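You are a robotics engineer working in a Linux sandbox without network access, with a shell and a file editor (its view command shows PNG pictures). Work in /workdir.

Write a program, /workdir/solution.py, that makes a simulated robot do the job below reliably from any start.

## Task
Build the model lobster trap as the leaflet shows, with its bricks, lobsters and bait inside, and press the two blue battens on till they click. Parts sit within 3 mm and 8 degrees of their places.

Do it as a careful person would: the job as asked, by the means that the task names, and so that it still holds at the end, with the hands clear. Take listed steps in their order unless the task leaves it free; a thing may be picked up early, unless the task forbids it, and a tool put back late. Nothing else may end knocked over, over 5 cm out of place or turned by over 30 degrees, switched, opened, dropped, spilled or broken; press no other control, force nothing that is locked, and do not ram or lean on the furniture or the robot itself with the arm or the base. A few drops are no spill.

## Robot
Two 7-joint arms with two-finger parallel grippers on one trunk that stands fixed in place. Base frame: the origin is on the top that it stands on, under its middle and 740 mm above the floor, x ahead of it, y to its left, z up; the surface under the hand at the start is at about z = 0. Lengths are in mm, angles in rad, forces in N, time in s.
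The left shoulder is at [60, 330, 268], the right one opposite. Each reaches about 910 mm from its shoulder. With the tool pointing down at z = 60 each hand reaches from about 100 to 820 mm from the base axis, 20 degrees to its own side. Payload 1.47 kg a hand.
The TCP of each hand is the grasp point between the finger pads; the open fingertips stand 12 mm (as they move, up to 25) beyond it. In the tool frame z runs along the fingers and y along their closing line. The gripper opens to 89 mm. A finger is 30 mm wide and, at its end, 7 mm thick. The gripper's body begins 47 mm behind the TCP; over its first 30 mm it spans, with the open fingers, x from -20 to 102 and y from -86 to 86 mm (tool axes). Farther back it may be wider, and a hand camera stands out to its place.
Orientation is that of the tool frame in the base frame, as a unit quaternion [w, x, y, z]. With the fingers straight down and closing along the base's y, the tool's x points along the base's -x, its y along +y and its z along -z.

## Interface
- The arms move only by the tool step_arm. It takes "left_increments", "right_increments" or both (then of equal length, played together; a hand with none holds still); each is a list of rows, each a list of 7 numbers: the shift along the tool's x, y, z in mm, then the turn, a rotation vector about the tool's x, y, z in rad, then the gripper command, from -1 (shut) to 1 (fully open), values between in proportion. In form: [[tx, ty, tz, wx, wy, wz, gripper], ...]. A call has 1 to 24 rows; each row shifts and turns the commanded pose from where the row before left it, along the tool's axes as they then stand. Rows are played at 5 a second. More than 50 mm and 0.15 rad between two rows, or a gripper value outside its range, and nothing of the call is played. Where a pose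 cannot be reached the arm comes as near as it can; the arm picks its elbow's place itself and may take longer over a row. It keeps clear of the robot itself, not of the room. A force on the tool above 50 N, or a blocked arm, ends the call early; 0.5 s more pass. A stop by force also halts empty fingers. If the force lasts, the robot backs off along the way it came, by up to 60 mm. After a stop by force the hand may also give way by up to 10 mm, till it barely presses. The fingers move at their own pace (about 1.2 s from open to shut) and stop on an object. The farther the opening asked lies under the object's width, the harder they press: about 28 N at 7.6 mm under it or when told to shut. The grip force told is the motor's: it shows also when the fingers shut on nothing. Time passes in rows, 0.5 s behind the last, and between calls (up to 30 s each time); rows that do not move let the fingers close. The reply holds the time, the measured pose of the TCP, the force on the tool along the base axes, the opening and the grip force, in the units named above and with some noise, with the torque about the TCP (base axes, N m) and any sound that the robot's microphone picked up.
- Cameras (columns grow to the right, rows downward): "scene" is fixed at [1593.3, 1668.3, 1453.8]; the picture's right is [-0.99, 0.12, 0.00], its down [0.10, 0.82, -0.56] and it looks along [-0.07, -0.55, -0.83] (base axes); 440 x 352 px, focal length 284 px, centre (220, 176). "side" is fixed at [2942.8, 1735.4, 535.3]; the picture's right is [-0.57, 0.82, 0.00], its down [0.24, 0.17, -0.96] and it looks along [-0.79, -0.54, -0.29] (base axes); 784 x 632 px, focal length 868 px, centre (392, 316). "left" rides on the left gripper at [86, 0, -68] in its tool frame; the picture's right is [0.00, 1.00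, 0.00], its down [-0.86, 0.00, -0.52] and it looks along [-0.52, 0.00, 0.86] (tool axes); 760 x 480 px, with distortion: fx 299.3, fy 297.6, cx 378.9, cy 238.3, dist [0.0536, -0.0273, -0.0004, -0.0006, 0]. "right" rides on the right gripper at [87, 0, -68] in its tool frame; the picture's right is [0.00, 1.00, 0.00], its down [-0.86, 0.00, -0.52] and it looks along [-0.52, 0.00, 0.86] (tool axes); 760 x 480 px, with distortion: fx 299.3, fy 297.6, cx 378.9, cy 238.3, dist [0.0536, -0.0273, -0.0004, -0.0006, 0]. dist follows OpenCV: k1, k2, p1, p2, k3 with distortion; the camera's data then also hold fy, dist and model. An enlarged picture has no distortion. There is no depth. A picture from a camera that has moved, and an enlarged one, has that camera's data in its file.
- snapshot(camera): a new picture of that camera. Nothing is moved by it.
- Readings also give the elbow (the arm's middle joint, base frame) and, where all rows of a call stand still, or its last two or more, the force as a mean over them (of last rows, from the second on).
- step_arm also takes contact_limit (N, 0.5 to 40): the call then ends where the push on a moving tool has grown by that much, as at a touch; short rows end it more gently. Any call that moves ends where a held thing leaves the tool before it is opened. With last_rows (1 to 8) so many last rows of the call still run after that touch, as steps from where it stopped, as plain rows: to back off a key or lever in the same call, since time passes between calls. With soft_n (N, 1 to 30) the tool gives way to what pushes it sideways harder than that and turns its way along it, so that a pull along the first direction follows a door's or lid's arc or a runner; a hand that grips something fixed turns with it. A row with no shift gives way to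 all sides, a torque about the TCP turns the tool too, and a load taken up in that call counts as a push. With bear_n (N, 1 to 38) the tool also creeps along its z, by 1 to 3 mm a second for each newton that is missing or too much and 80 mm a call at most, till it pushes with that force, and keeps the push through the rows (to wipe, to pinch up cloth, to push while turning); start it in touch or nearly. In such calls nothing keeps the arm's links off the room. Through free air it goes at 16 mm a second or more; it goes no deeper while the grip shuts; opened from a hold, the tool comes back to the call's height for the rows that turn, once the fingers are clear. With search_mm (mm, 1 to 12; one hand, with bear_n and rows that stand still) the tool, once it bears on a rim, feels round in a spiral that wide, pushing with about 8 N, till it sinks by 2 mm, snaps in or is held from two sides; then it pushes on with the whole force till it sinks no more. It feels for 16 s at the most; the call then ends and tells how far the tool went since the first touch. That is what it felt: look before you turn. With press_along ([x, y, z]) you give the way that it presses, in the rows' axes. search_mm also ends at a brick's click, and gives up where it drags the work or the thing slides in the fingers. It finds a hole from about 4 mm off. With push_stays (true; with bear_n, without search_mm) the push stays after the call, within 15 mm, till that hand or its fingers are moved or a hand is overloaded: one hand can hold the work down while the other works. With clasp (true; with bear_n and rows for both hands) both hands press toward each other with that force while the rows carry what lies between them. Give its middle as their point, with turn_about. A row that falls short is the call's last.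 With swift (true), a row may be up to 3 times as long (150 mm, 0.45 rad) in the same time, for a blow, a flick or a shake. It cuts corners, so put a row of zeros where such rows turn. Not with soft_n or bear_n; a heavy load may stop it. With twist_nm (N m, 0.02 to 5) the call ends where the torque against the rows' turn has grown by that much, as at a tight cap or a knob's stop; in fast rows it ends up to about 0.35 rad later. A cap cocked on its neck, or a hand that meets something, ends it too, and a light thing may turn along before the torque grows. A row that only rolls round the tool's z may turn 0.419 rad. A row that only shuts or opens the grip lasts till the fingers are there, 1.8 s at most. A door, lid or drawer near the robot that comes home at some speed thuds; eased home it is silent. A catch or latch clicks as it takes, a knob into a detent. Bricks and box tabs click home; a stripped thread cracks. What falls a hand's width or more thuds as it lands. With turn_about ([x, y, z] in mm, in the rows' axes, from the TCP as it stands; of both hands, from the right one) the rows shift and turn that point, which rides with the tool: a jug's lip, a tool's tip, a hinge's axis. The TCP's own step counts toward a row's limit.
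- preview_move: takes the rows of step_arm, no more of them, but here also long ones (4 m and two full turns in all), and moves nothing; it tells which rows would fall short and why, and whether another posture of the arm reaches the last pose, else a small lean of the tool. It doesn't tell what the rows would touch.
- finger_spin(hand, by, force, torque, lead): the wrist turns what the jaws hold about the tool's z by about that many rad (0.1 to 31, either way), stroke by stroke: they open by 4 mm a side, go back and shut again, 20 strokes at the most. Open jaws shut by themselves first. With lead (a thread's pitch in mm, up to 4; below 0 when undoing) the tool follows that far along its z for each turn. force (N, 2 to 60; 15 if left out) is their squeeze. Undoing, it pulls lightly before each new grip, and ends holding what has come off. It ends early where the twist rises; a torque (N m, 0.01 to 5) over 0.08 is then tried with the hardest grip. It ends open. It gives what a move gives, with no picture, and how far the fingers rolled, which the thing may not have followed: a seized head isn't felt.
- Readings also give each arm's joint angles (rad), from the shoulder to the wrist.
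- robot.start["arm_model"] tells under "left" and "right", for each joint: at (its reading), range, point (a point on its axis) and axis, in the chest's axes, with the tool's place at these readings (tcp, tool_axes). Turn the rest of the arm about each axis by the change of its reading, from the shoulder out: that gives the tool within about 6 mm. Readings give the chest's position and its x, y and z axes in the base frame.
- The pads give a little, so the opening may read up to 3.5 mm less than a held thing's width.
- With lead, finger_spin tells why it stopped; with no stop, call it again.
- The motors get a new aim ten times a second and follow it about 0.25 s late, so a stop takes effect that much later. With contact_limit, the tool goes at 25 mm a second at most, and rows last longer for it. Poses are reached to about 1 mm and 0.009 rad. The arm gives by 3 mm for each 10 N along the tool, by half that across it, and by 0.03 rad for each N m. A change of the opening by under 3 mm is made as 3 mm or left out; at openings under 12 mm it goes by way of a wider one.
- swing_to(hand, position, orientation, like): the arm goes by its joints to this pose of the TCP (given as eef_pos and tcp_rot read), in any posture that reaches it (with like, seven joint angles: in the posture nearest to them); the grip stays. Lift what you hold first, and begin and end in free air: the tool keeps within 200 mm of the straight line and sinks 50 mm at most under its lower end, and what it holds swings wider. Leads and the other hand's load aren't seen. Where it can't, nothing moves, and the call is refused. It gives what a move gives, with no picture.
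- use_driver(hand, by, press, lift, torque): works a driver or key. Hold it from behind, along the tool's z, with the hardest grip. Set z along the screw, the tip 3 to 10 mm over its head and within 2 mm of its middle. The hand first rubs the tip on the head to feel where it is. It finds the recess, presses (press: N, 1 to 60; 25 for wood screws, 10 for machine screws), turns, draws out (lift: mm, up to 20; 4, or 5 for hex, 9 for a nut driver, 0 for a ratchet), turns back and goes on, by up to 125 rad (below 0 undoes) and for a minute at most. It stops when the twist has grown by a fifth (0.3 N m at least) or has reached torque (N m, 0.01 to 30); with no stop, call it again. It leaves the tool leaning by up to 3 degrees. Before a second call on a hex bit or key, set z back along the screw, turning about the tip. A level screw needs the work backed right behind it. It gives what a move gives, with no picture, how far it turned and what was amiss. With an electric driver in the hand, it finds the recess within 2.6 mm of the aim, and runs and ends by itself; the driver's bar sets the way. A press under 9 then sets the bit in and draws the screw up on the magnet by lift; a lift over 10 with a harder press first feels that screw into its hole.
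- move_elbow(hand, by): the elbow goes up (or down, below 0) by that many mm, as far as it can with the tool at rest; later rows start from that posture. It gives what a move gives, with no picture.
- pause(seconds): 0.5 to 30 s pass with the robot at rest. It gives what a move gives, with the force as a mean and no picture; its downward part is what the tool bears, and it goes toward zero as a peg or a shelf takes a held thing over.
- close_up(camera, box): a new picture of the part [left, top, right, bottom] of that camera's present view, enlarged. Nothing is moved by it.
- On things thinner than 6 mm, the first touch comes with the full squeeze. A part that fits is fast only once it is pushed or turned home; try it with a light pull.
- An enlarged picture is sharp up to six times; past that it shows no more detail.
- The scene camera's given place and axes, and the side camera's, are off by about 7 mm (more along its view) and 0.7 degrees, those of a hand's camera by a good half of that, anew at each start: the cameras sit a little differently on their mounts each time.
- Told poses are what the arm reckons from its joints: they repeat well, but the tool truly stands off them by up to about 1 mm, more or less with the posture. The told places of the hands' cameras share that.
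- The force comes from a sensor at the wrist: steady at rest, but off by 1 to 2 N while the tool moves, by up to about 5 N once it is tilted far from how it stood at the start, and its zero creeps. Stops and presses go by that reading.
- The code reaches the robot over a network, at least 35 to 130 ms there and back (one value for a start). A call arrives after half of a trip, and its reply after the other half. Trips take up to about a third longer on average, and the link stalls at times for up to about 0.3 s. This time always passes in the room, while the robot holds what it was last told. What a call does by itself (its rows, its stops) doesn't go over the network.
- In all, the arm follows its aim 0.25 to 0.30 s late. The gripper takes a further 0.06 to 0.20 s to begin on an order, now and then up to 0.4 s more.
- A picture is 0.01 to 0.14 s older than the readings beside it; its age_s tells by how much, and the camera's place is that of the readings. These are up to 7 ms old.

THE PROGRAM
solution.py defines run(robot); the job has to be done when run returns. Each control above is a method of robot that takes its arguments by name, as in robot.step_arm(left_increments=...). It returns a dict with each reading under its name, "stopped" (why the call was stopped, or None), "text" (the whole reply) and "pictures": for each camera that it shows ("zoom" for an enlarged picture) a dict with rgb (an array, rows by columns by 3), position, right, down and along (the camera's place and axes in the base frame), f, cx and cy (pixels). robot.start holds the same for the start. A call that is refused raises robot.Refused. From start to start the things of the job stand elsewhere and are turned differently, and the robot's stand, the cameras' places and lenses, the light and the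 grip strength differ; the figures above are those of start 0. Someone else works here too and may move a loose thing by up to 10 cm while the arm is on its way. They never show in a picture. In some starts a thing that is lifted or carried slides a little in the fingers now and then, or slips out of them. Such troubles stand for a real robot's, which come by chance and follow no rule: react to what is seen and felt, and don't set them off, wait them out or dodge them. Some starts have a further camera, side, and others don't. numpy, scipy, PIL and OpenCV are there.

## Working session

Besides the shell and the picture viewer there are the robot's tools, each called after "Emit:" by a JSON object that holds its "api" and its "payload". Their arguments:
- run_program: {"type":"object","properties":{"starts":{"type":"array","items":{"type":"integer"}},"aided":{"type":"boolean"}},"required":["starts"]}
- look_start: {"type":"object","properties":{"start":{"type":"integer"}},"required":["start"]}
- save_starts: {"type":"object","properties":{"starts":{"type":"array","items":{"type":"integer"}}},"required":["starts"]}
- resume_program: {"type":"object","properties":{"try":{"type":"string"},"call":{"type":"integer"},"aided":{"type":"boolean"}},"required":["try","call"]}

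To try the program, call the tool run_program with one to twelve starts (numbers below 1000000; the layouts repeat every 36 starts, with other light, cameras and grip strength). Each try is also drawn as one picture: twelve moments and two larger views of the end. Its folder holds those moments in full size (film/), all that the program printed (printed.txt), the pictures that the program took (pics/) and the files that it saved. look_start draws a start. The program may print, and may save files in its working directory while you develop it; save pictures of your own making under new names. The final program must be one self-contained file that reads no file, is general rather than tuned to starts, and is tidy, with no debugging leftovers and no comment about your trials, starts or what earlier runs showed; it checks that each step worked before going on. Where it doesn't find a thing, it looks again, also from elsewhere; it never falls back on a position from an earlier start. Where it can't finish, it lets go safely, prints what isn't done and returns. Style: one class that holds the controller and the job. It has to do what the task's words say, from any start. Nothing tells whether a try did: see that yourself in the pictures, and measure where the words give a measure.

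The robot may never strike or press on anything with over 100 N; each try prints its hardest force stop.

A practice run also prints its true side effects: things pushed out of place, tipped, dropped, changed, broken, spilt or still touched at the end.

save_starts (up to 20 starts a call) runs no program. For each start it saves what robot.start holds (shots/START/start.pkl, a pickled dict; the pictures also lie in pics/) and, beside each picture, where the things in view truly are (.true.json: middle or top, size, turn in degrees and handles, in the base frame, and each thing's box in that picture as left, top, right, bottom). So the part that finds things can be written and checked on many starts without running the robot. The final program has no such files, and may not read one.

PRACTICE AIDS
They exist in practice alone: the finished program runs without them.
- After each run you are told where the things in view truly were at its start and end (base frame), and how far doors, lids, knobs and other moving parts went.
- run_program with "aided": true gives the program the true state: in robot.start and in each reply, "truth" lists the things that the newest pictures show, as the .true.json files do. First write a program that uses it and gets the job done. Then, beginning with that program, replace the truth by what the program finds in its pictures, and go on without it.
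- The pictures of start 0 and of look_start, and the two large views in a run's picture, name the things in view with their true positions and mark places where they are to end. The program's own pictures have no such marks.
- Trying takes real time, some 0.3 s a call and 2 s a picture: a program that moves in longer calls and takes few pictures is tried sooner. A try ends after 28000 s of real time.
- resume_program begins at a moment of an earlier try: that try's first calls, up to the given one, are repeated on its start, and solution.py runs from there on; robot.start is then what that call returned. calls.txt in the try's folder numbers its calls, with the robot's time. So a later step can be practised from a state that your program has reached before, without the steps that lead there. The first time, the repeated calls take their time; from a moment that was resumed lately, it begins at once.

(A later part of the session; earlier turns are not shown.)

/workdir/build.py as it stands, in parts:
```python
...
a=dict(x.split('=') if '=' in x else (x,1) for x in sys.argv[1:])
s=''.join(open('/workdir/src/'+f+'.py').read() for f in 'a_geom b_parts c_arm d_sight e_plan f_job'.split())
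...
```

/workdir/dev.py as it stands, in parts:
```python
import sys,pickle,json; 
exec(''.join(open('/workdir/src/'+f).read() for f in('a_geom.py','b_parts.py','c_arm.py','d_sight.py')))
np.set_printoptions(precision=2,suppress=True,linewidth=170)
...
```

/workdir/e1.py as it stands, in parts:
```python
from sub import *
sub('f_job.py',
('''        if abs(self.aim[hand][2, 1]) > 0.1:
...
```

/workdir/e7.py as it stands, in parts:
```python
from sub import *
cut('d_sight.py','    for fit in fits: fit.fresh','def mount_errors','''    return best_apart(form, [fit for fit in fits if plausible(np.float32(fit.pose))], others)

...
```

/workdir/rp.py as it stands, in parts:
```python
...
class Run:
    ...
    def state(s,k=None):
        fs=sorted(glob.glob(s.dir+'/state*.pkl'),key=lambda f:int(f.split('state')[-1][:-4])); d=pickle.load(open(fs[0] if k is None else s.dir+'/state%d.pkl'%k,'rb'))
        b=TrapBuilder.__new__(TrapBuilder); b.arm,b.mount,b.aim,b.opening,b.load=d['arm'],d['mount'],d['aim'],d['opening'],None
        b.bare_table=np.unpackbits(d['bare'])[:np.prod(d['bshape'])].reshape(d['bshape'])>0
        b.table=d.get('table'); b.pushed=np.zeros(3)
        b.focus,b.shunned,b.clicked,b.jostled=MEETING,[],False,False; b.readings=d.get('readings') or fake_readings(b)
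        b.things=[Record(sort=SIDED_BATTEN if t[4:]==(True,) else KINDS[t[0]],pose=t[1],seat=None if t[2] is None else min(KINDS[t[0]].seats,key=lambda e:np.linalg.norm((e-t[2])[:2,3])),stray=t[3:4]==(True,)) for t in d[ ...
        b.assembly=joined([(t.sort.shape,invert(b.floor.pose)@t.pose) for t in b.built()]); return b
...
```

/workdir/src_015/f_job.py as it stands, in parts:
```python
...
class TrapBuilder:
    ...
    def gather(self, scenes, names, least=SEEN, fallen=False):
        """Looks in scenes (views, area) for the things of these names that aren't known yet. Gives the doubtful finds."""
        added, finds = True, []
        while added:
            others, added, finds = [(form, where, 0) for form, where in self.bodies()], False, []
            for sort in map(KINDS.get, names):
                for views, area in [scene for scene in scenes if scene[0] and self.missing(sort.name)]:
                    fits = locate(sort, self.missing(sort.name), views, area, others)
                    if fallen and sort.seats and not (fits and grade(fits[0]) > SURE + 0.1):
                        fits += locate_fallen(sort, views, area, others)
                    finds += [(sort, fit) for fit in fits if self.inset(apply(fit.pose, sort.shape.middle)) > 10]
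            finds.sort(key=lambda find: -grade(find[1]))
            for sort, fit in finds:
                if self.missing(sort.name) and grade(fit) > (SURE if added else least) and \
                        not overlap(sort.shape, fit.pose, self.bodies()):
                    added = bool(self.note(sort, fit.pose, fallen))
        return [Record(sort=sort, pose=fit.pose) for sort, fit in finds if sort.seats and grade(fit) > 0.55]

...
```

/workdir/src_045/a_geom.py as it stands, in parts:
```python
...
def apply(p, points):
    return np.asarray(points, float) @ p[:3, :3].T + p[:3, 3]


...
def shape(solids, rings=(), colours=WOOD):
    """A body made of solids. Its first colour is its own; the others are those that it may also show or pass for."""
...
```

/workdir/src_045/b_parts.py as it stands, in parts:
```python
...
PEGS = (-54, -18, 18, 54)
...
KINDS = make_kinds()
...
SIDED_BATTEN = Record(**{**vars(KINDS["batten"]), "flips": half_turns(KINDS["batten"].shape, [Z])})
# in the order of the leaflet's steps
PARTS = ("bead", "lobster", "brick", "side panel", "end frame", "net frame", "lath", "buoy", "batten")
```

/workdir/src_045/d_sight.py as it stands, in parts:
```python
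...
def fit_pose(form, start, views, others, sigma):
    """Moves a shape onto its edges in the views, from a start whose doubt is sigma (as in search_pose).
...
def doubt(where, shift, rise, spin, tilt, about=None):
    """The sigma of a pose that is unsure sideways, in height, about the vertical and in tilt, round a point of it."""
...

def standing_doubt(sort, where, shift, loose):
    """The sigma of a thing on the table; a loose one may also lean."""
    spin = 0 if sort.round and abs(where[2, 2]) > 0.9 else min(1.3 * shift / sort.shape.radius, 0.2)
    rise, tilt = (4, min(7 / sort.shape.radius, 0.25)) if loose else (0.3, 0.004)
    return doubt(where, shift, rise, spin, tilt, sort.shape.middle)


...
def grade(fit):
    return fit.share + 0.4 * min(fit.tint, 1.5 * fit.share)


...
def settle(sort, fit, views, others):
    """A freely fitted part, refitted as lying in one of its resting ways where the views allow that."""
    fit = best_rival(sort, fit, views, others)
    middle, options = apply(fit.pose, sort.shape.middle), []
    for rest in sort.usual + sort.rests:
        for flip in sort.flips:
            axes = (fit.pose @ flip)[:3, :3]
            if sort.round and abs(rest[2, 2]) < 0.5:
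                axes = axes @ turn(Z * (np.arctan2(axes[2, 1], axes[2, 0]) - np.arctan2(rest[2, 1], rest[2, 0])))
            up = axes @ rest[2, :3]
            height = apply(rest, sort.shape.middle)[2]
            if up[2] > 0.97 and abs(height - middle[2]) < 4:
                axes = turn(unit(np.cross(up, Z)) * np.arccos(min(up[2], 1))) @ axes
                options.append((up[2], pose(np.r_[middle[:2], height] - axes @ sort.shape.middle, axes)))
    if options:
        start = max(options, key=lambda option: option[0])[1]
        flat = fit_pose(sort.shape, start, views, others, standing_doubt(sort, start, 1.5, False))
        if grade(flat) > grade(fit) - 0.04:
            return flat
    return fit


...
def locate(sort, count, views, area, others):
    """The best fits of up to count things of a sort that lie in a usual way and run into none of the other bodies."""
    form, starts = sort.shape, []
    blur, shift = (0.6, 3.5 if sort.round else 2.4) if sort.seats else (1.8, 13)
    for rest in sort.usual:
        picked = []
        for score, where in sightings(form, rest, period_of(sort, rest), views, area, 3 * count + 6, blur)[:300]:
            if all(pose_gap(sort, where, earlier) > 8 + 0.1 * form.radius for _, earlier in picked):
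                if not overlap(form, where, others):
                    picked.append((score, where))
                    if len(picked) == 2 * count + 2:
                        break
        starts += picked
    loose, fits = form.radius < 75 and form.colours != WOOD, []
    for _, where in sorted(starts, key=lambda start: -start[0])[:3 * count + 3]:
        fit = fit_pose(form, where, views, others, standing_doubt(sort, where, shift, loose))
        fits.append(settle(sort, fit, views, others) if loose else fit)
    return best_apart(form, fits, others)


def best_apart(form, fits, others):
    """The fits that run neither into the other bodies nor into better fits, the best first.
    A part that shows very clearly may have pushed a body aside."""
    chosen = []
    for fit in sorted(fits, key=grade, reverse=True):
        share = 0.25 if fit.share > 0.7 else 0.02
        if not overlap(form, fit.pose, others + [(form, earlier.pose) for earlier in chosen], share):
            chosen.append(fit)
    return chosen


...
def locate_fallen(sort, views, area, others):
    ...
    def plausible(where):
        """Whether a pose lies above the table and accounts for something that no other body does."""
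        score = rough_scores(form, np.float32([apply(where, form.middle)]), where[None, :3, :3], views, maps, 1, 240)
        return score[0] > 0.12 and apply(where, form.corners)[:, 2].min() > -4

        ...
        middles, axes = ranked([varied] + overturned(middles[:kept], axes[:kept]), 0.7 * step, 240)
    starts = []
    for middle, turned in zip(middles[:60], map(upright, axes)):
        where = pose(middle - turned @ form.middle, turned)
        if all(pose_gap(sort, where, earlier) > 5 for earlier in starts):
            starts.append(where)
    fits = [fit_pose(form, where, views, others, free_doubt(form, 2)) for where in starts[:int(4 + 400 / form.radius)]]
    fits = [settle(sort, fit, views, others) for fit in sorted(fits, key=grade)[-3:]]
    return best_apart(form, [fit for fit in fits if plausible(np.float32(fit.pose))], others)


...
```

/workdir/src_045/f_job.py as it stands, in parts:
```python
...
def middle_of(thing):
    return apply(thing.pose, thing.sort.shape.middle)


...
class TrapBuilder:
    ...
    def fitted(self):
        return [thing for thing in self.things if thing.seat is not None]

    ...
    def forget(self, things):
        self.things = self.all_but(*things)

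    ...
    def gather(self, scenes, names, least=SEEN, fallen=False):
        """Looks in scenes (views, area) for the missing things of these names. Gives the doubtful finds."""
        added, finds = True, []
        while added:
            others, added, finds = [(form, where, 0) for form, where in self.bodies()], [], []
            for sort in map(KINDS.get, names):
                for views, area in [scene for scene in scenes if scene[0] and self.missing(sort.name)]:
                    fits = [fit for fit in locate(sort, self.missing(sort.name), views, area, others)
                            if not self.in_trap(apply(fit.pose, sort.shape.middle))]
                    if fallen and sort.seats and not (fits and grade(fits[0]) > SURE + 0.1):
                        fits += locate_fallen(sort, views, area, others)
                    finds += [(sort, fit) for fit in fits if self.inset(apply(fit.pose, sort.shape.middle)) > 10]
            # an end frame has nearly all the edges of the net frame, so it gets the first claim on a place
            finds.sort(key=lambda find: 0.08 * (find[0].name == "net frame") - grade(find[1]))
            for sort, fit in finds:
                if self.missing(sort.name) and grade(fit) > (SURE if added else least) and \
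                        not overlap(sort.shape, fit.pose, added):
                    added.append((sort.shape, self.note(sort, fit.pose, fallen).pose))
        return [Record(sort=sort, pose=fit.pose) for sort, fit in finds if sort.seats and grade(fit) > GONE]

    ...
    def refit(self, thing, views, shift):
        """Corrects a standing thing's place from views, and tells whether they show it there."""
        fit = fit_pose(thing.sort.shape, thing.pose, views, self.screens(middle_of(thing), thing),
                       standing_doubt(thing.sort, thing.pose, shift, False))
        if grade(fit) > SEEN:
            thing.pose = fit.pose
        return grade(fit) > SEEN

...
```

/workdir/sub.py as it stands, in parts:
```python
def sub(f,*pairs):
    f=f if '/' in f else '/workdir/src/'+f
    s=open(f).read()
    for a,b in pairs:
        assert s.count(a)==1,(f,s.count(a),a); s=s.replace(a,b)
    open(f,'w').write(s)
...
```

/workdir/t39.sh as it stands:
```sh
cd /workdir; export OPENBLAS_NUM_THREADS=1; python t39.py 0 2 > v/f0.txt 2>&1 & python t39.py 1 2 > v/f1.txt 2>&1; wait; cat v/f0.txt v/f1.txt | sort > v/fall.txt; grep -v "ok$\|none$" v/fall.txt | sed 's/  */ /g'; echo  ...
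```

```bash
cd /workdir && python - <<'E'
from sub import *
sub('d_sight.py',('''def standing_doubt(sort, where, shift, loose):
    """The sigma of a thing on the table; a loose one may also lean."""
''','''def standing_doubt(sort, where, shift, views, loose=False):
    """The sigma of a thing on the table. It takes two views to tell its height; a loose thing may also lean."""
'''),('''if loose else (0.3, 0.004)''','''if loose else (1 if views[1:] else 0.3, 0.004)'''),
('standing_doubt(sort, start, 1.5, False)','standing_doubt(sort, start, 1.5, views)'),
('standing_doubt(sort, where, shift, loose))','standing_doubt(sort, where, shift, views, loose))'),
('''    return best_apart(form, fits, others)

''','''    return best_apart(sort, fits, views, others)


def peg_mismatch(sort, where, views, others):
    """How clearly the views show the other sort of frame in a frame's place. The sorts differ by the pegs on top."""
    if sort.name not in ("end frame", "net frame"):
        return 0
    pegs = fit_pose(PEG_ROW, where, views, others + [(KINDS["net frame"].shape, where, 0)],
                    doubt(where, 0.3, 0.3, 0.002, 0.002))
    surplus = (pegs.share - 0.4) * min(pegs.count / 100, 1)
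    return max(surplus if sort.name == "net frame" else -surplus, 0)

'''),('''def best_apart(form, fits, others):''','''def best_apart(sort, fits, views, others):'''),
('''    chosen = []
    for fit in sorted(fits, key=grade, reverse=True):
''','''    form, chosen = sort.shape, []
    for fit in fits:
        fit.share -= peg_mismatch(sort, fit.pose, views, others)
    for fit in sorted(fits, key=grade, reverse=True):
'''),('best_apart(form, [fit for fit in fits if plausible(np.float32(fit.pose))], others)','best_apart(sort, [fit for fit in fits if plausible(np.float32(fit.pose))], views, others)'))
sub('b_parts.py',('''# in the order of the leaflet's steps''','''PEG_ROW = shape(KINDS["end frame"].shape.solids[-len(PEGS):])
# in the order of the leaflet's steps'''))
sub('f_job.py',('standing_doubt(thing.sort, thing.pose, shift, False)','standing_doubt(thing.sort, thing.pose, shift, views)'),
('''            # an end frame has nearly all the edges of the net frame, so it gets the first claim on a place
            finds.sort(key=lambda find: 0.08 * (find[0].name == "net frame") - grade(find[1]))
''','''            finds.sort(key=lambda find: -grade(find[1]))
'''))
E
python build.py; cat > t71.py <<'E'
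"replay of the survey's gather"
from rp import *
import os
names=sorted(os.listdir('keep'))[::-1][int(sys.argv[1])::2]; sorts=sys.argv[2].split(',') if len(sys.argv)>2 else PARTS
for name in names:
    try:
        R=Run(name); b=R.state()
        ks=[i for i,f in enumerate(R.fits[:30]) if abs(f[0].radius-KINDS['net frame'].shape.radius)<.01 and len(f[2])==3][:2]
    except Exception as e: continue
    if len(ks)<2 or b.fitted(): continue
    old=[t for t in b.things if t.sort.name in sorts]; b.forget([t for t in b.things if t.sort.seats or t.sort.name=='tray'])
    scenes=[(a[2],a[4]) for a in map(R.args,ks)]
    G=[]; _l=locate
    def locate(sort,*a):
        r=_l(sort,*a); G.extend((sort,f) for f in r); return r
    b.gather(scenes,sorts); locate=_l
    gap=lambda s,p:min([np.linalg.norm(apply(p,s.shape.middle)-middle_of(o)) for o in old if o.sort.name==s.name],default=99)
    true=[grade(f) for s,f in G if gap(s,f.pose)<5]; false=[grade(f) for s,f in G if gap(s,f.pose)>=5]
    print(name,'missing',sum(map(b.missing,sorts)),'gap %.1f'%max(gap(t.sort,t.pose) for t in b.things if t.sort.name in sorts),'true %.2f false %.2f'%(min(true),max(false,default=0)),len(true),flush=True)
E
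export OPENBLAS_NUM_THREADS=1; time (python t71.py 0 "end frame,net frame" > /tmp/a.txt &  python t71.py 1 "end frame,net frame" > /tmp/b.txt; wait); cat /tmp/[ab].txt | wc -l; cat /tmp/[ab].txt | sort -k7 -n | head -6;  cat /tmp/[ab].txt | sort -k9 -n | tail -5; cat /tmp/[ab].txt | sort -k5 -n | tail -3; grep -v "missing 0" /tmp/[ab].txt
```

```text
2763 lines
0Traceback (most recent call last):
  File "/workdir/t71.py", line 19, in <module>
    print(name,'missing',sum(map(b.missing,sorts)),'gap %.1f'%max(gap(t.sort,t.pose) for t in b.things if t.sort.name in sorts),'true %.2f false %.2f'%(min(true),max(false,default=0)),len(true),flush=True)
                                                                                                                                                        ~~~^^^^^^
ValueError: min() iterable argument is empty
Traceback (most recent call last):
  File "/workdir/t71.py", line 19, in <module>
    print(name,'missing',sum(map(b.missing,sorts)),'gap %.1f'%max(gap(t.sort,t.pose) for t in b.things if t.sort.name in sorts),'true %.2f false %.2f'%(min(true),max(false,default=0)),len(true),flush=True)
                                                                                                                                                        ~~~^^^^^^
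ValueError: min() iterable argument is empty

real	0m6.659s
user	0m11.527s
sys	0m0.273s
```

```bash
cd /workdir && sed -i 's/^import os/import os,rp/; s/    def locate(sort,\*a):/    def spy(sort,*a):/; s/    b.gather(scenes,sorts); locate=_l/    rp.locate=spy; b.gather(scenes,sorts); rp.locate=_l/' t71.py; export OPENBLAS_NUM_THREADS=1; time (python t71.py 0 "end frame,net frame" > /tmp/a.txt &  python t71.py 1 "end frame,net frame" > /tmp/b.txt; wait); cat /tmp/[ab].txt | wc -l; cat /tmp/[ab].txt | sort -k7 -n | head -6;  cat /tmp/[ab].txt | sort -k9 -n | tail -5; cat /tmp/[ab].txt | sort -k5 -n | tail -3; grep -v "missing 0" /tmp/[ab].txt
```

```text
96
045_start339 missing 0 gap 45.4 true 0.37 false 1.12 3
039_start305 missing 0 gap 1.0 true 0.90 false 0.63 3
033_start186 missing 0 gap 0.5 true 0.98 false 0.67 3
044_start327 missing 0 gap 0.4 true 0.99 false 0.59 3
036_start277 missing 0 gap 0.4 true 1.00 false 0.61 3
043_start310 missing 0 gap 0.6 true 1.01 false 0.60 3
035_start260 missing 0 gap 0.5 true 1.05 false 0.72 3
039_start292 missing 0 gap 0.6 true 1.06 false 0.72 3
039_start298 missing 0 gap 0.5 true 1.05 false 0.76 3
045_start341 missing 0 gap 0.3 true 1.13 false 0.77 3
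045_start339 missing 0 gap 45.4 true 0.37 false 1.12 3
045_start334 missing 0 gap 0.8 true 1.10 false 0.64 3
039_start305 missing 0 gap 1.0 true 0.90 false 0.63 3
045_start339 missing 0 gap 45.4 true 0.37 false 1.12 3
real	4m31.368s
user	7m55.083s
sys	0m1.736s
```

```bash
cd /workdir && cp v/fall.txt v/fall_old.txt; time bash t39.sh; grep frame v/fall.txt | sed 's/  */ /g' | cut -c1-140 | head -20; echo; grep frame v/fall_old.txt | sed 's/  */ /g' | grep -o " g [0-9.]*" | tr '\n' ' '
```

```text
033_start184 94 lath want [ 552. -253. 30.] got [ 551. -175. 30.] g 0.40 11.3s fresh 0.00 MISS
033_start184 95 lath want [ 552. -253. 30.] got g 0.00 14.1s fresh 0.00 MISS
033_start192 187 net frame want [476. -94. 67.] got [469. -57. 51.] g 0.66 7.8s fresh 0.00 MISS
035_start264 169 net frame want [459. 261. 72.] got [450. 148. 53.] g 0.28 6.1s fresh 0.00 MISS
035_start264 173 net frame want [459. 261. 72.] got g 0.00 5.6s fresh 0.00 MISS
035_start264 176 net frame want [459. 261. 72.] got [457. 147. 69.] g 0.31 6.1s fresh 0.00 MISS
035_start264 181 net frame want [459. 261. 72.] got [468. 270. 68.] g 0.47 5.7s fresh 0.00 MISS
035_start264 197 net frame want [459. 261. 72.] got g 0.00 4.4s fresh 0.00 MISS
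035_start265 140 net frame want [478. 213. 54.] got g 0.00 6.1s fresh 0.00 MISS
035_start273 165 net frame want [ 624. -105. 72.] got [641. -99. 64.] g 0.65 7.0s fresh 0.00 MISS
035_start273 192 net frame want [ 624. -105. 72.] got [509. -59. 47.] g 0.41 7.9s fresh 0.00 MISS
ok 90 none 11
033_start181 149 net frame want [509. 13. 34.] got [509. 11. 33.] g 1.19 8.4s fresh 0.00 ok
033_start181 162 net frame want [149. 541. 8.] got [149. 541. 7.] g 1.23 5.3s fresh 0.00 ok
033_start183 136 end frame want [ 530. -100. 70.] got [ 530. -101. 70.] g 1.24 7.7s fresh 0.00 ok
033_start184 133 end frame want [507. 157. 33.] got [507. 156. 32.] g 1.24 7.3s fresh 0.00 ok
033_start186 169 net frame want [580. 346. 26.] got [580. 346. 26.] g 1.26 6.1s fresh 0.00 ok
033_start186 172 net frame want [580. 346. 26.] got [580. 346. 24.] g 1.22 6.2s fresh 0.00 ok
033_start188 165 end frame want [571. 51. 26.] got [571. 52. 26.] g 1.29 7.2s fresh 0.00 ok
033_start192 149 end frame want [444. 107. 75.] got [444. 107. 74.] g 1.23 6.9s fresh 0.00 ok
033_start192 187 net frame want [476. -94. 67.] got [469. -57. 51.] g 0.66 7.8s fresh 0.00 MISS
033_start192 190 net frame want [476. -94. 67.] got [476. -95. 66.] g 1.14 8.4s fresh 0.00 ok
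033_start192 200 net frame want [ 147. -592. 8.] got [ 147. -593. 7.] g 1.26 4.8s fresh 0.00 ok
033_start193 113 end frame want [454. 190. 66.] got [455. 190. 65.] g 1.21 7.1s fresh 0.00 ok
033_start197 172 net frame want [527. 100. 34.] got [527. 101. 33.] g 1.20 7.5s fresh 0.00 ok
033_start201 164 net frame want [ 618. -123. 66.] got [ 618. -122. 65.] g 1.17 7.3s fresh 0.00 ok
033_start201 174 net frame want [ 197. -537. 8.] got [ 197. -537. 7.] g 1.17 5.6s fresh 0.00 ok
033_start202 151 net frame want [449. 273. 26.] got [449. 273. 25.] g 1.28 6.3s fresh 0.00 ok
035_start252 126 end frame want [573. 291. 26.] got [573. 290. 25.] g 1.25 6.8s fresh 0.00 ok
035_start257 136 end frame want [525. 62. 35.] got [524. 62. 34.] g 1.17 7.5s fresh 0.00 ok
035_start264 169 net frame want [459. 261. 72.] got [450. 148. 53.] g 0.28 6.1s fresh 0.00 MISS
035_start264 173 net frame want [459. 261. 72.] got g 0.00 5.6s fresh 0.00 MISS

 g 1.19  g 1.23  g 1.24  g 1.24  g 1.26  g 1.22  g 1.29  g 1.23  g 0.66  g 1.14  g 1.26  g 1.21  g 1.20  g 1.17  g 1.18  g 1.28  g 1.25  g 1.17  g 0.30  g 0.00  g 0.31  g 0.47  g 0.56  g 0.00  g 0.00  g 1.18  g 1.06  g 1.11  g 1.13  g 0.00  g 0.00  g 0.00  g 1.16  g 1.11  g 1.23  g 1.26  g 1.30  g 1.11  g 1.13  g 0.61  g 0.65  g 1.13  g 1.15  g 0.23  g 0.41  g 1.13  g 1.11  g 1.23  g 1.15  g 1.19  g 1.23 
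real	7m14.294s
user	11m57.428s
sys	0m34.795s
```

```bash
cd /workdir && for s in 339 340; do grep -B4 -A1 "leant" runs/045_start$s/log.txt | cut -c1-330; echo; done
```

```text
122 285 78 700   plan left 1.27 56 66 [560.   355.42  24.29] z [ 0.04  0.01 -1.  ] to [577.03  -3.96  14.  ] z [ 0. -0. -1.] True
122 285 78 700   pick   True
123 293 78 707    > step l 17  [559.9 355.2 165.1] e [ 0.7 -0.2  0.5] F [ 0.5 -0.1 -0.8] g 65.7 q3 -0.42 q7 -0.11 L70 
123 293 78 707    watch right brick [577.03  -3.96  23.  ] [  0.     0.   -12.61]
124 295 79 709     > step r 8  [ 493.8 -148.9  164.6] e [ 0.4 -0.4  0.8] F [-1.2 -1.2 -0.2] g 88.7 q3 0.59 q7 2.12 L28 the right upper arm leant on something, up to 7 N
125 295 79 710    #60 brick [42] sh 0.67 ti 1.00 n 74 d [-0.87 -0.91  0.03] deg [-0.    0.   -0.18]

350 688 109 1338  fetch lath [  0.  54. 102.]
350 688 110 1339   plan right 0.76 18 28 [ 640.46 -350.94   29.85] z [ 0. -0. -1.] to [467.17 -20.49 106.  ] z [ 0. -0. -1.] True
350 688 110 1339   pick   True
351 695 110 1345    > step r 24  [ 634.8 -336.4  163.5] e [14.1 -6.7  1.5] F [ 0.  -0.1  0.4] g 28.3 q3 0.49 q7 -1.22 L27 
352 696 110 1347    > step r 4  [ 640.6 -350.8  163. ] e [0.1 0.2 2. ] F [-0.3 -0.1  0.8] g 28.3 q3 0.50 q7 -1.37 L27 the right upper arm leant on something, up to 5 N
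353 697 110 1348    > move r 0 15.525708019575063 [ 640.6 -350.7  163. ] e [0.2 0.2 2. ] F [-0.3  0.3  0.4] g 28.3 q3 0.46 q7 -1.39 L26 
```

```bash
cd /workdir && grep "leant" runs/03[4-9]*/log.txt runs/04*/log.txt | sed 's/runs.//; s/.log.txt//; s/ e \[.*\] g [0-9.]*//; s/  */ /g' | cut -c1-190; sed -n 1,215p src/c_arm.py | grep -n "def \|^[A-Z_, ]* =" 
```

```text
035_start259:153 351 77 739 > step l 8 8 [698.5 259.2 35.1] q3 -0.31 q7 0.38 L36 the left wrist leant on something, up to 27 N
035_start259:154 353 77 749 > step l 1 [698.8 258.9 35.9] q3 -0.30 q7 0.38 L36 the left wrist leant on something, up to 33 N
035_start259:155 356 77 757 > step l 12 [694.4 260.5 167.1] q3 -0.24 q7 0.34 L60 the left wrist leant on something, up to 30 N
036_start274:173 439 91 767 > swin l 0 [405. 612.8 355.2] q3 -0.03 q7 0.74 L37 the left upper arm leant on something, up to 5 N
036_start275:348 787 125 1274 > step r 10 [ 176.3 -459.9 257.8] q3 0.33 q7 2.06 L26 the right upper arm leant on something, up to 4 N | stops so far: 1, the hardest at 50 N
036_start284:181 430 86 766 > step r 7 4 [407.4 40.3 26.4] q3 0.62 q7 -2.40 L10 the right upper arm leant on something, up to 5 N | stopped in row 7 (right hand): TOUCH
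036_start284:182 431 86 767 > step r 1 [407.4 40.2 26.4] q3 0.62 q7 -2.40 L11 the right upper arm leant on something, up to 6 N
039_start275:414 998 194 1711 > step r 10 [ 176.2 -459.9 259.1] q3 0.34 q7 2.06 L26 the right upper arm leant on something, up to 4 N
039_start293:719 2269 663 3562 > step l 13 [232.5 405.1 256.4] q3 0.48 q7 -0.92 L18 the left upper arm leant on something, up to 25 N
039_start309:95 255 71 581 > step r 7 [ 531. -324.1 168.8] q3 0.04 q7 1.10 L17 the right upper arm leant on something, up to 7 N
039_start309:382 896 158 1530 > swin r 0 [ 329.8 -664.4 422.3] q3 -0.09 q7 2.18 L37 the right upper arm leant on something, up to 12 N
041_start293:156 426 18 112 > step r 19 [ 460.2 -505. 182.7] q3 -0.69 q7 -2.71 L41 the right upper arm leant on something, up to 4 N
043_start315:238 617 122 1024 > step r 24 [ 450.8 -554.9 165.4] q3 -0.43 q7 -2.37 L25 the right upper arm leant on something, up to 9 N
043_start316:440 1052 207 1677 > step r 18 [ 163.7 -510.8 213.8] q3 0.48 q7 1.13 L24 the right upper arm leant on something, up to 5 N
043_start320:433 970 148 1522 > step r 10 [650.6 36. 322.9] q3 0.76 q7 -0.02 L4 right hand out of reach, approached as far as the arm can: row 8 (row 8: the arm is stretched; short by 8.0 mm
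043_start320:434 972 148 1525 > swin r 0 [ 425.7 -103.5 322.6] q3 0.73 q7 -0.42 L49 the right upper arm leant on something, up to 24 N
044_start325:167 389 84 766 > swin l 0 [630.5 332.1 342.3] q3 0.69 q7 1.65 L32 the left upper arm leant on something, up to 4 N
044_start325:171 401 84 780 > step l 21 8 [689.2 331.4 51.1] q3 0.55 q7 1.77 L25 the left upper arm leant on something, up to 7 N
044_start325:174 404 84 784 > step l 4 8 [690.2 332.4 32.9] q3 0.53 q7 1.77 L24 the left upper arm leant on something, up to 6 N
044_start330:144 358 80 715 > step l 20 8 [477.4 644.1 114.7] q3 -0.17 q7 -1.81 L-5 the left upper arm leant on something, up to 14 N
044_start330:145 360 80 718 > step l 9 [477.4 643.9 171. ] q3 -0.16 q7 -1.81 L-4 the left upper arm leant on something, up to 15 N
045_start339:124 295 79 709 > step r 8 [ 493.8 -148.9 164.6] q3 0.59 q7 2.12 L28 the right upper arm leant on something, up to 7 N
045_start340:352 696 110 1347 > step r 4 [ 640.6 -350.8 163. ] q3 0.50 q7 -1.37 L27 the right upper arm leant on something, up to 5 N
5:OPEN = 88.8
6:CAMERA = pose((86.5, 0, -68), turn(Y * -0.544) @ turn(Z * np.pi / 2))
9:def tip_depth(gap):
15:def finger_solids(gap, opened):
28:def body_solids(gap):
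41:CAMERA_SOLIDS = [solid(apply(CAMERA, box((-14, 14), (-13, 13), (-26, 0)).corners) - X * 7),
43:CAMERA_SHAPE = shape(CAMERA_SOLIDS)
47:def hand_shape(gap):
52:def hand_points(gap, opened):
57:def arm_of(model, chest):
64:def arm_state(arm, joints):
78:def leeway(arm, joints):
84:def postures(arm, targets, swivel=0.0):
104:def follow(arm, joints, path):
121:HAND_BALLS = np.array([(0, 0, -165, 55), (0, 0, -105, 62), (0, 45, -62, 45), (0, -45, -62, 45), (87, 0, -80, 26),
123:COLUMN_BALLS = np.array([(60, 330 * side, z, 60) for side in SIDES for z in range(20, 290, 40)], float)
126:def moved_balls(tools, balls):
131:def link_balls(arm, joints):
146:def ball_gap(first, second):
152:def link_gap(arm, joints, tall):
157:def wrist_room(arm, joints, ground):
164:def clear_postures(arm, targets, tall):
179:def sag(arm, joints):
185:def cuts_in(arm, path):
191:def drawn_in(arm, tool, radius):
197:def glide(start, end, step, winding=0):
209:def looking(point, distance, heading, elevation, raised=0.0):
211:    def ray(slope):
```

```bash
cd /workdir && sed -n 1,125p src/c_arm.py
```

```text
# ---------------------------------------------------------------- the gripper (tool axes) and the arm

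OPEN = 88.8
CAMERA = pose((86.5, 0, -68), turn(Y * -0.544) @ turn(Z * np.pi / 2))


def tip_depth(gap):
    """How far the fingertips stand beyond the TCP."""
    return np.sqrt(55 ** 2 - (gap / 2 - 9) ** 2) - 30


@lru_cache(maxsize=64)
def finger_solids(gap, opened):
    """The two fingers, with the room they sweep between two openings."""
    inner, outer, low, high = gap / 2, opened / 2, tip_depth(gap), tip_depth(opened)
    solids = []
    for side in SIDES:
        outline = [(x, side * y, z) for y in (inner, outer + 7.5)
                   for x, z in ((-16, high - 45), (16, high - 45), (-16, low - 2.5), (16, low - 2.5), (-13.5, low),
                                (13.5, low))]
        solids += [solid(outline), box((-9, 9), (side * (inner + 7), side * (outer + 14.5)), (high - 45, low - 7.5))]
    return solids


@lru_cache(maxsize=64)
def body_solids(gap):
    half, tip = gap / 2, tip_depth(gap)
    knuckle = min(half + 47, 86)
    housing = solid([(a * x, b * y, z) for a in SIDES for b in SIDES for x, y, z in ((23, 50, -44), (39, 47, -150))])
    solids = [housing, box((-56, -28), (-20, 20), (-120, -78)), lathe(0, 0, [(42, -185), (42, -150)], 10)]
    for side in SIDES:
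        solids.append(solid([(x, side * y, z) for x in (-7, 7) for y, z in (
            (half + 14, tip - 38), (knuckle, tip - 64), (knuckle, tip - 82), (45, -90), (half + 8, tip - 50))]))
        solids.append(solid([(x, side * y, z) for x in (-15, 15) for y, z in (
            (half + 2, tip - 44), (half + 19, tip - 39), (half + 22, tip - 52), (32, -58), (9, -50))]))
    return solids


CAMERA_SOLIDS = [solid(apply(CAMERA, box((-14, 14), (-13, 13), (-26, 0)).corners) - X * 7),
                 solid([(x, y, z + dz) for x, z in ((78, -88), (33, -120)) for y in (-6, 6) for dz in (-6, 6)])]
CAMERA_SHAPE = shape(CAMERA_SOLIDS)


@lru_cache(maxsize=64)
def hand_shape(gap):
    return shape(finger_solids(gap, gap) + body_solids(gap))


@lru_cache(maxsize=64)
def hand_points(gap, opened):
    """Points on the fingers, and points on the rest of the hand."""
    return surface(finger_solids(gap, opened), 3.0), surface(body_solids(opened) + CAMERA_SOLIDS, 9.0)


def arm_of(model, chest):
    """An arm's joints in the base frame, at the readings of its model."""
    return Record(at=np.array(model["at"]), range=np.array(model["range"]), points=apply(chest, model["point"]),
                  axes=unit(np.array(model["axis"]) @ chest[:3, :3].T),
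                  tool=chest @ pose(model["tcp"], upright(np.transpose(model["tool_axes"]))))


def arm_state(arm, joints):
    """Tool poses, points on the joints and their axes, for rows of joint angles."""
    moved = np.tile(np.eye(4), (len(joints), 1, 1))
    steps = Rotation.from_rotvec(((joints - arm.at)[..., None] * arm.axes).reshape(-1, 3)).as_matrix()
    steps = steps.reshape(-1, 7, 3, 3)
    points, axes = np.zeros((2, len(joints), 7, 3))
    for k in range(7):
        points[:, k] = moved[:, :3, :3] @ arm.points[k] + moved[:, :3, 3]
        axes[:, k] = moved[:, :3, :3] @ arm.axes[k]
        moved[:, :3, :3] = moved[:, :3, :3] @ steps[:, k]
        moved[:, :3, 3] = points[:, k] - moved[:, :3, :3] @ arm.points[k]
    return moved @ arm.tool, points, axes


def leeway(arm, joints):
    """How far (rad) rows of joint angles are from the stops and from a stretched elbow."""
    low, high = arm.range.T
    return np.min([(joints - low).min(-1), (high - joints).min(-1), joints[..., 3] - 0.5], axis=0)


def postures(arm, targets, swivel=0.0):
    """Joint angles for tool poses, and their leeway (below 0 where out of reach).
    The elbow is on top, or swivelled outward by a roll of the upper arm."""
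    offset = targets[:, :3, 3] - 150 * targets[:, :3, 2] - arm.points[1]
    joints = np.tile([0, 0.2, swivel, 1.7, 0, 1.3, 0], (len(targets), 1))
    joints[:, 0] = np.arctan2(offset[:, 1], offset[:, 0]) * arm.axes[0, 2]
    free = [0, 1, 3, 4, 5]
    for _ in range(16):
        tools, points, axes = arm_state(arm, joints)
        along = tools[:, None, :3, 2]
        miss = np.c_[(targets - tools)[:, :3, 3] / 300, (targets - tools)[:, :3, 2]]
        slope = np.dstack([np.cross(axes, tools[:, None, :3, 3] - points) / 300, np.cross(axes, along)])[:, free]
        step = np.linalg.solve(slope @ slope.transpose(0, 2, 1) + 2e-3 * np.eye(5), slope @ miss[..., None])[..., 0]
        joints[:, free] += step / np.maximum(1, np.abs(step).max(1, keepdims=True) / 0.35)
    tools, _, axes = arm_state(arm, joints)
    joints[:, 6] = np.arctan2((np.cross(tools[:, :3, 0], targets[:, :3, 0]) * axes[:, 6]).sum(1),
                              (tools[:, :3, 0] * targets[:, :3, 0]).sum(1))
    return joints, np.where(np.abs(miss).max(1) < 0.005, leeway(arm, joints), -1)


def follow(arm, joints, path):
    """The joint angles along a path when the joints move as little as they can; None if the arm can't follow."""
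    result = []
    for target in path:
        for _ in range(8):
            (tool,), (points,), (axes,) = arm_state(arm, joints[None])
            miss = np.r_[(target - tool)[:3, 3] / 300, turn_vector(target[:3, :3] @ tool[:3, :3].T)]
            slope = np.c_[np.cross(axes, tool[:3, 3] - points) / 300, axes]
            joints = joints + slope @ np.linalg.solve(slope.T @ slope + 2e-4 * np.eye(6), miss)
            if np.abs(miss).max() < 0.01:
                break
        else:
            return None
        result.append(joints)
    return np.array(result)


HAND_BALLS = np.array([(0, 0, -165, 55), (0, 0, -105, 62), (0, 45, -62, 45), (0, -45, -62, 45), (87, 0, -80, 26),
                       (55, 0, -105, 20), (0, 28, -10, 38), (0, -28, -10, 38)], float)
COLUMN_BALLS = np.array([(60, 330 * side, z, 60) for side in SIDES for z in range(20, 290, 40)], float)
```

```bash
cd /workdir && sed -n 126,215p src/c_arm.py; sed -n 1,124p src/f_job.py
```

```text
def moved_balls(tools, balls):
    """Balls (x, y, z, radius) that ride with a tool, for rows of its poses."""
    return np.array([np.c_[apply(tool, balls[:, :3]), balls[:, 3]] for tool in tools])


def link_balls(arm, joints):
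    """Balls that cover the links from the shoulder to the wrist, for rows of joint angles.
    The shoulder, the upper arm and the forearm each have a part that bulges toward the other arm."""
    _, points, axes = arm_state(arm, joints)
    shoulder, upper, elbow, wrist, flange = (points[:, k] for k in (1, 2, 3, 4, 6))
    lower = wrist + 0.8 * axes[:, 4] * ((elbow - wrist) * axes[:, 4]).sum(1, keepdims=True)
    inward, up, back = -np.sign(arm.points[0, 1]) * axes, unit(upper - shoulder), unit(lower - wrist)
    bulge, cuff = shoulder + 48 * inward[:, 1] + 16 * np.cross(axes[:, 1], up), wrist + 50 * inward[:, 5]
    links = ((shoulder, shoulder + 58 * inward[:, 1], 1, 56), (bulge + 15 * up, bulge + 110 * up, 3, 48),
             (shoulder, upper, 5, 64), (upper, elbow, 1, 72), (elbow, lower, 2, 65), (lower, wrist, 5, 62),
             (cuff + 140 * back, cuff, 2, 48), (wrist, flange, 2, 58))
    return np.stack([np.c_[a + (b - a) * (n + 1) / count, np.full(len(a), radius)]
                     for a, b, count, radius in links for n in range(count)], 1)


def ball_gap(first, second):
    """The least distance between each row of balls and one set of balls."""
    apart = np.linalg.norm(first[..., None, :3] - second[:, :3], axis=-1)
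    return (apart - first[..., None, 3] - second[:, 3]).min((-1, -2))


def link_gap(arm, joints, tall):
    """How far the links keep off some tall balls, for rows of joint angles."""
    return ball_gap(link_balls(arm, joints)[:, 1:10], tall)


def wrist_room(arm, joints, ground):
    """How far the wrist stays above a height map, for rows of joint angles."""
    underside = np.vstack([circle(np.sin(angle), 12) - Z * np.cos(angle) for angle in (0.25, 0.7, 1.3)])
    balls = link_balls(arm, joints)[:, -5:, None]
    return headroom(ground, balls[..., :3] + balls[..., 3:] * underside).min(1)


def clear_postures(arm, targets, tall):
    """Postures with the elbow swivelled where that keeps the links off the tall balls, their leeway, and that gap."""
    joints, room = postures(arm, targets)
    gap = link_gap(arm, joints, tall)
    for swivel in (0.75, -0.5):
        tight = np.flatnonzero((gap < 15) & (room > 0))
        if len(tight):
            swivelled, slack = postures(arm, targets[tight], swivel)
            wider = link_gap(arm, swivelled, tall)
            better = (wider > gap[tight] + 4) & (slack > 0.12)
            for old, new in ((joints, swivelled), (room, slack), (gap, wider)):
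                old[tight[better]] = new[better]
    return joints, room, gap


def sag(arm, joints):
    """How far the elbow is below its highest place for the same tool pose."""
    tools, points, _ = arm_state(arm, joints[None])
    return arm_state(arm, postures(arm, tools)[0])[1][0, 3, 2] - points[0, 3, 2]


def cuts_in(arm, path):
    """Whether a path passes close by the arm's own shoulder, and closer than its ends lie."""
    out = np.linalg.norm((np.array(path)[:, :3, 3] - arm.points[0])[:, :2], axis=1)
    return out.min() < min(190, out[0] - 10, out[-1] - 10)


def drawn_in(arm, tool, radius):
    """A tool pose, brought level toward the shoulder till it is within a radius of it."""
    out = (tool[:3, 3] - arm.points[0]) * (1, 1, 0)
    return shifted(tool, -unit(out) * max(np.linalg.norm(out) - radius, 0))


def glide(start, end, step, winding=0):
    """Poses from start to end in even rows; winding adds whole turns to the roll about the tool's z."""
    axis = np.cross(start[:3, 2], end[:3, 2])
    tilt = unit(axis) * np.arctan2(np.linalg.norm(axis), start[:3, 2] @ end[:3, 2])
    rest = (turn(tilt) @ start[:3, :3]).T @ end[:3, :3]
    roll = np.arctan2(rest[1, 0], rest[0, 0]) + 2 * np.pi * winding
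    way = end[:3, 3] - start[:3, 3]
    count = int(np.ceil(max(np.linalg.norm(way) / step, np.hypot(np.linalg.norm(tilt), roll) / 0.14, 1)))
    return [pose(start[:3, 3] + way * t, turn(tilt * t) @ start[:3, :3] @ turn(Z * roll * t))
            for t in np.arange(1, count + 1) / count]


def looking(point, distance, heading, elevation, raised=0.0):
    """The tool pose whose camera sees a point from that way, while it looks more steeply by the angle raised."""
    def ray(slope):
        return np.array([np.cos(heading) * np.cos(slope), np.sin(heading) * np.cos(slope), -np.sin(slope)])

    along, right = ray(elevation + raised), np.array([-np.sin(heading), np.cos(heading), 0])
    return pose(point - distance * ray(elevation), np.c_[right, np.cross(along, right), along]) @ invert(CAMERA)


# ---------------------------------------------------------------- the controller and the job

DOWN = np.diag([-1.0, 1.0, -1.0])
REACH = np.array([(60, -760), (920, -760), (920, 760), (60, 760)], np.float32)
SWING_LEVEL = 330
MOST_SWIVEL, MOST_SAG = 1.3, 130
MEETING = np.array([480.0, 0, 200])
GONE, SEEN, SURE = 0.55, 0.7, 0.85
NEARLY_HOME = 4
HARDEST = 41
MOST_PUSH = 42  # how far the trap may be pushed from its place
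AWKWARD, REGRIP = 3.5, 2
ATTEMPTS, MOVES = 10, 45
TRUNK = shape([lathe(0, 0, [(60, 0), (60, 900)], 8)] + [lathe(60, 330 * s, [(65, 0), (65, 300)], 8) for s in SIDES])
FIXTURES = {"leaflet": 1, "tray": 2}
MISCALCULATIONS = ArithmeticError, LookupError, ValueError, cv2.error  # what a fit to a bad picture may raise
STOCK = {**FIXTURES, **{name: len(KINDS[name].seats) for name in PARTS}}


class Setback(Exception):
    """Something did not go as planned."""


class NoWay(Setback):
    """An arm can't get to a pose."""


class DeadEnd(Exception):
    """The job can't be finished."""


def middle_of(thing):
    return apply(thing.pose, thing.sort.shape.middle)


def corners_of(thing, margin=0):
    """The corners of a thing's bounding box, widened by a margin."""
    corners = thing.sort.shape.corners
    return apply(thing.pose, box(*zip(corners.min(0) - margin, corners.max(0) + margin), spacing=1e3).corners)


def standoff_of(thing, plan):
    """How far the hand has to be backed from a hold for its fingers to be clear of the part."""
    way = (backed(plan.tool, 1) - plan.tool)[:3, 3]
    fingers = apply(thing.pose @ plan.flip @ plan.hold, hand_points(plan.opening, plan.opening)[0])
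    return max((corners_of(thing) @ way).max() + 10 - (fingers @ way).min(), 15)


def seated(sort, where, seat):
    """Whether a part sits in a seat; a batten stands a little proud till it is pressed."""
    return pose_gap(sort, where, seat) < (4 if sort.name == "batten" else 3)


def clicked_home(thing):
    return thing.seat is not None and thing.sort.name == "batten"


def levelled(where):
    """The nearest pose that stands level on the table."""
    return pose(where[:3, 3] * (1, 1, 0), yaw=np.arctan2(where[1, 0], where[0, 0]))


class TrapBuilder:
    """Builds the model lobster trap: one hand carries each part while the camera of the other one watches."""

    def __init__(self, robot):
        start = robot.start
        chest = pose(start["chest position"], upright(np.transpose(start["chest axes"])))
        self.robot = robot
        self.readings = dict(start)
        self.arm = {hand: arm_of(start["arm_model"][hand], chest) for hand in HANDS}
        self.lens = {hand: start["pictures"][hand] for hand in HANDS}
        self.mount = {hand: np.zeros(6) for hand in HANDS}
        self.cast = {hand: np.zeros(2) for hand in HANDS}
        self.aim = {hand: self.tool(hand) for hand in HANDS}
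        self.opening = dict.fromkeys(HANDS, OPEN)
        self.things = []
        self.floor = None
        self.assembly = KINDS["floor"].shape
        self.table = REACH
        self.bare_table = None
        self.load = None
        self.focus = MEETING
        self.shunned = []
        self.pushed = np.zeros(3)
        self.clicked = False
        self.jostled = False

    # ------------------------------------------------------------ readings and what is known

    def call(self, control, **arguments):
        """Uses one of the robot's controls, listens for a click, and notices a part that has left the fingers."""
        try:
            reply = getattr(self.robot, control)(**arguments)
        except self.robot.Refused as refusal:
            raise NoWay(f"{control} was refused: {refusal}") from refusal
        self.readings.update(reply)
        heard = " ".join(line for line in reply["text"].splitlines() if line.startswith("heard"))
        self.clicked = self.clicked or "snap" in heard or "click" in heard
        load = self.load
        if load and self.readings[load.hand + "_finger_gap"] < load.gap / 2:
            self.load, self.focus = None, self.tool(load.hand)[:3, 3]
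            self.forget([load.thing])
            raise Setback(f"the {load.thing.sort.name} slipped out of the fingers")
        return reply

    def tool(self, hand):
        w, x, y, z = self.readings[hand + "_tcp_rot"]
        return pose(self.readings[hand + "_eef_pos"], Rotation.from_quat([x, y, z, w]).as_matrix())

    def joints(self, hand):
        return np.array(self.readings[hand + "_joint angles"], float)

    def gap(self, hand):
        return int(np.clip(round(self.readings[hand + "_finger_gap"]), 0, OPEN))

    def carries(self, hand):
        return self.load is not None and self.load.hand == hand

    def all_but(self, *skipped):
        return [thing for thing in self.things if all(thing is not each for each in skipped)]
```

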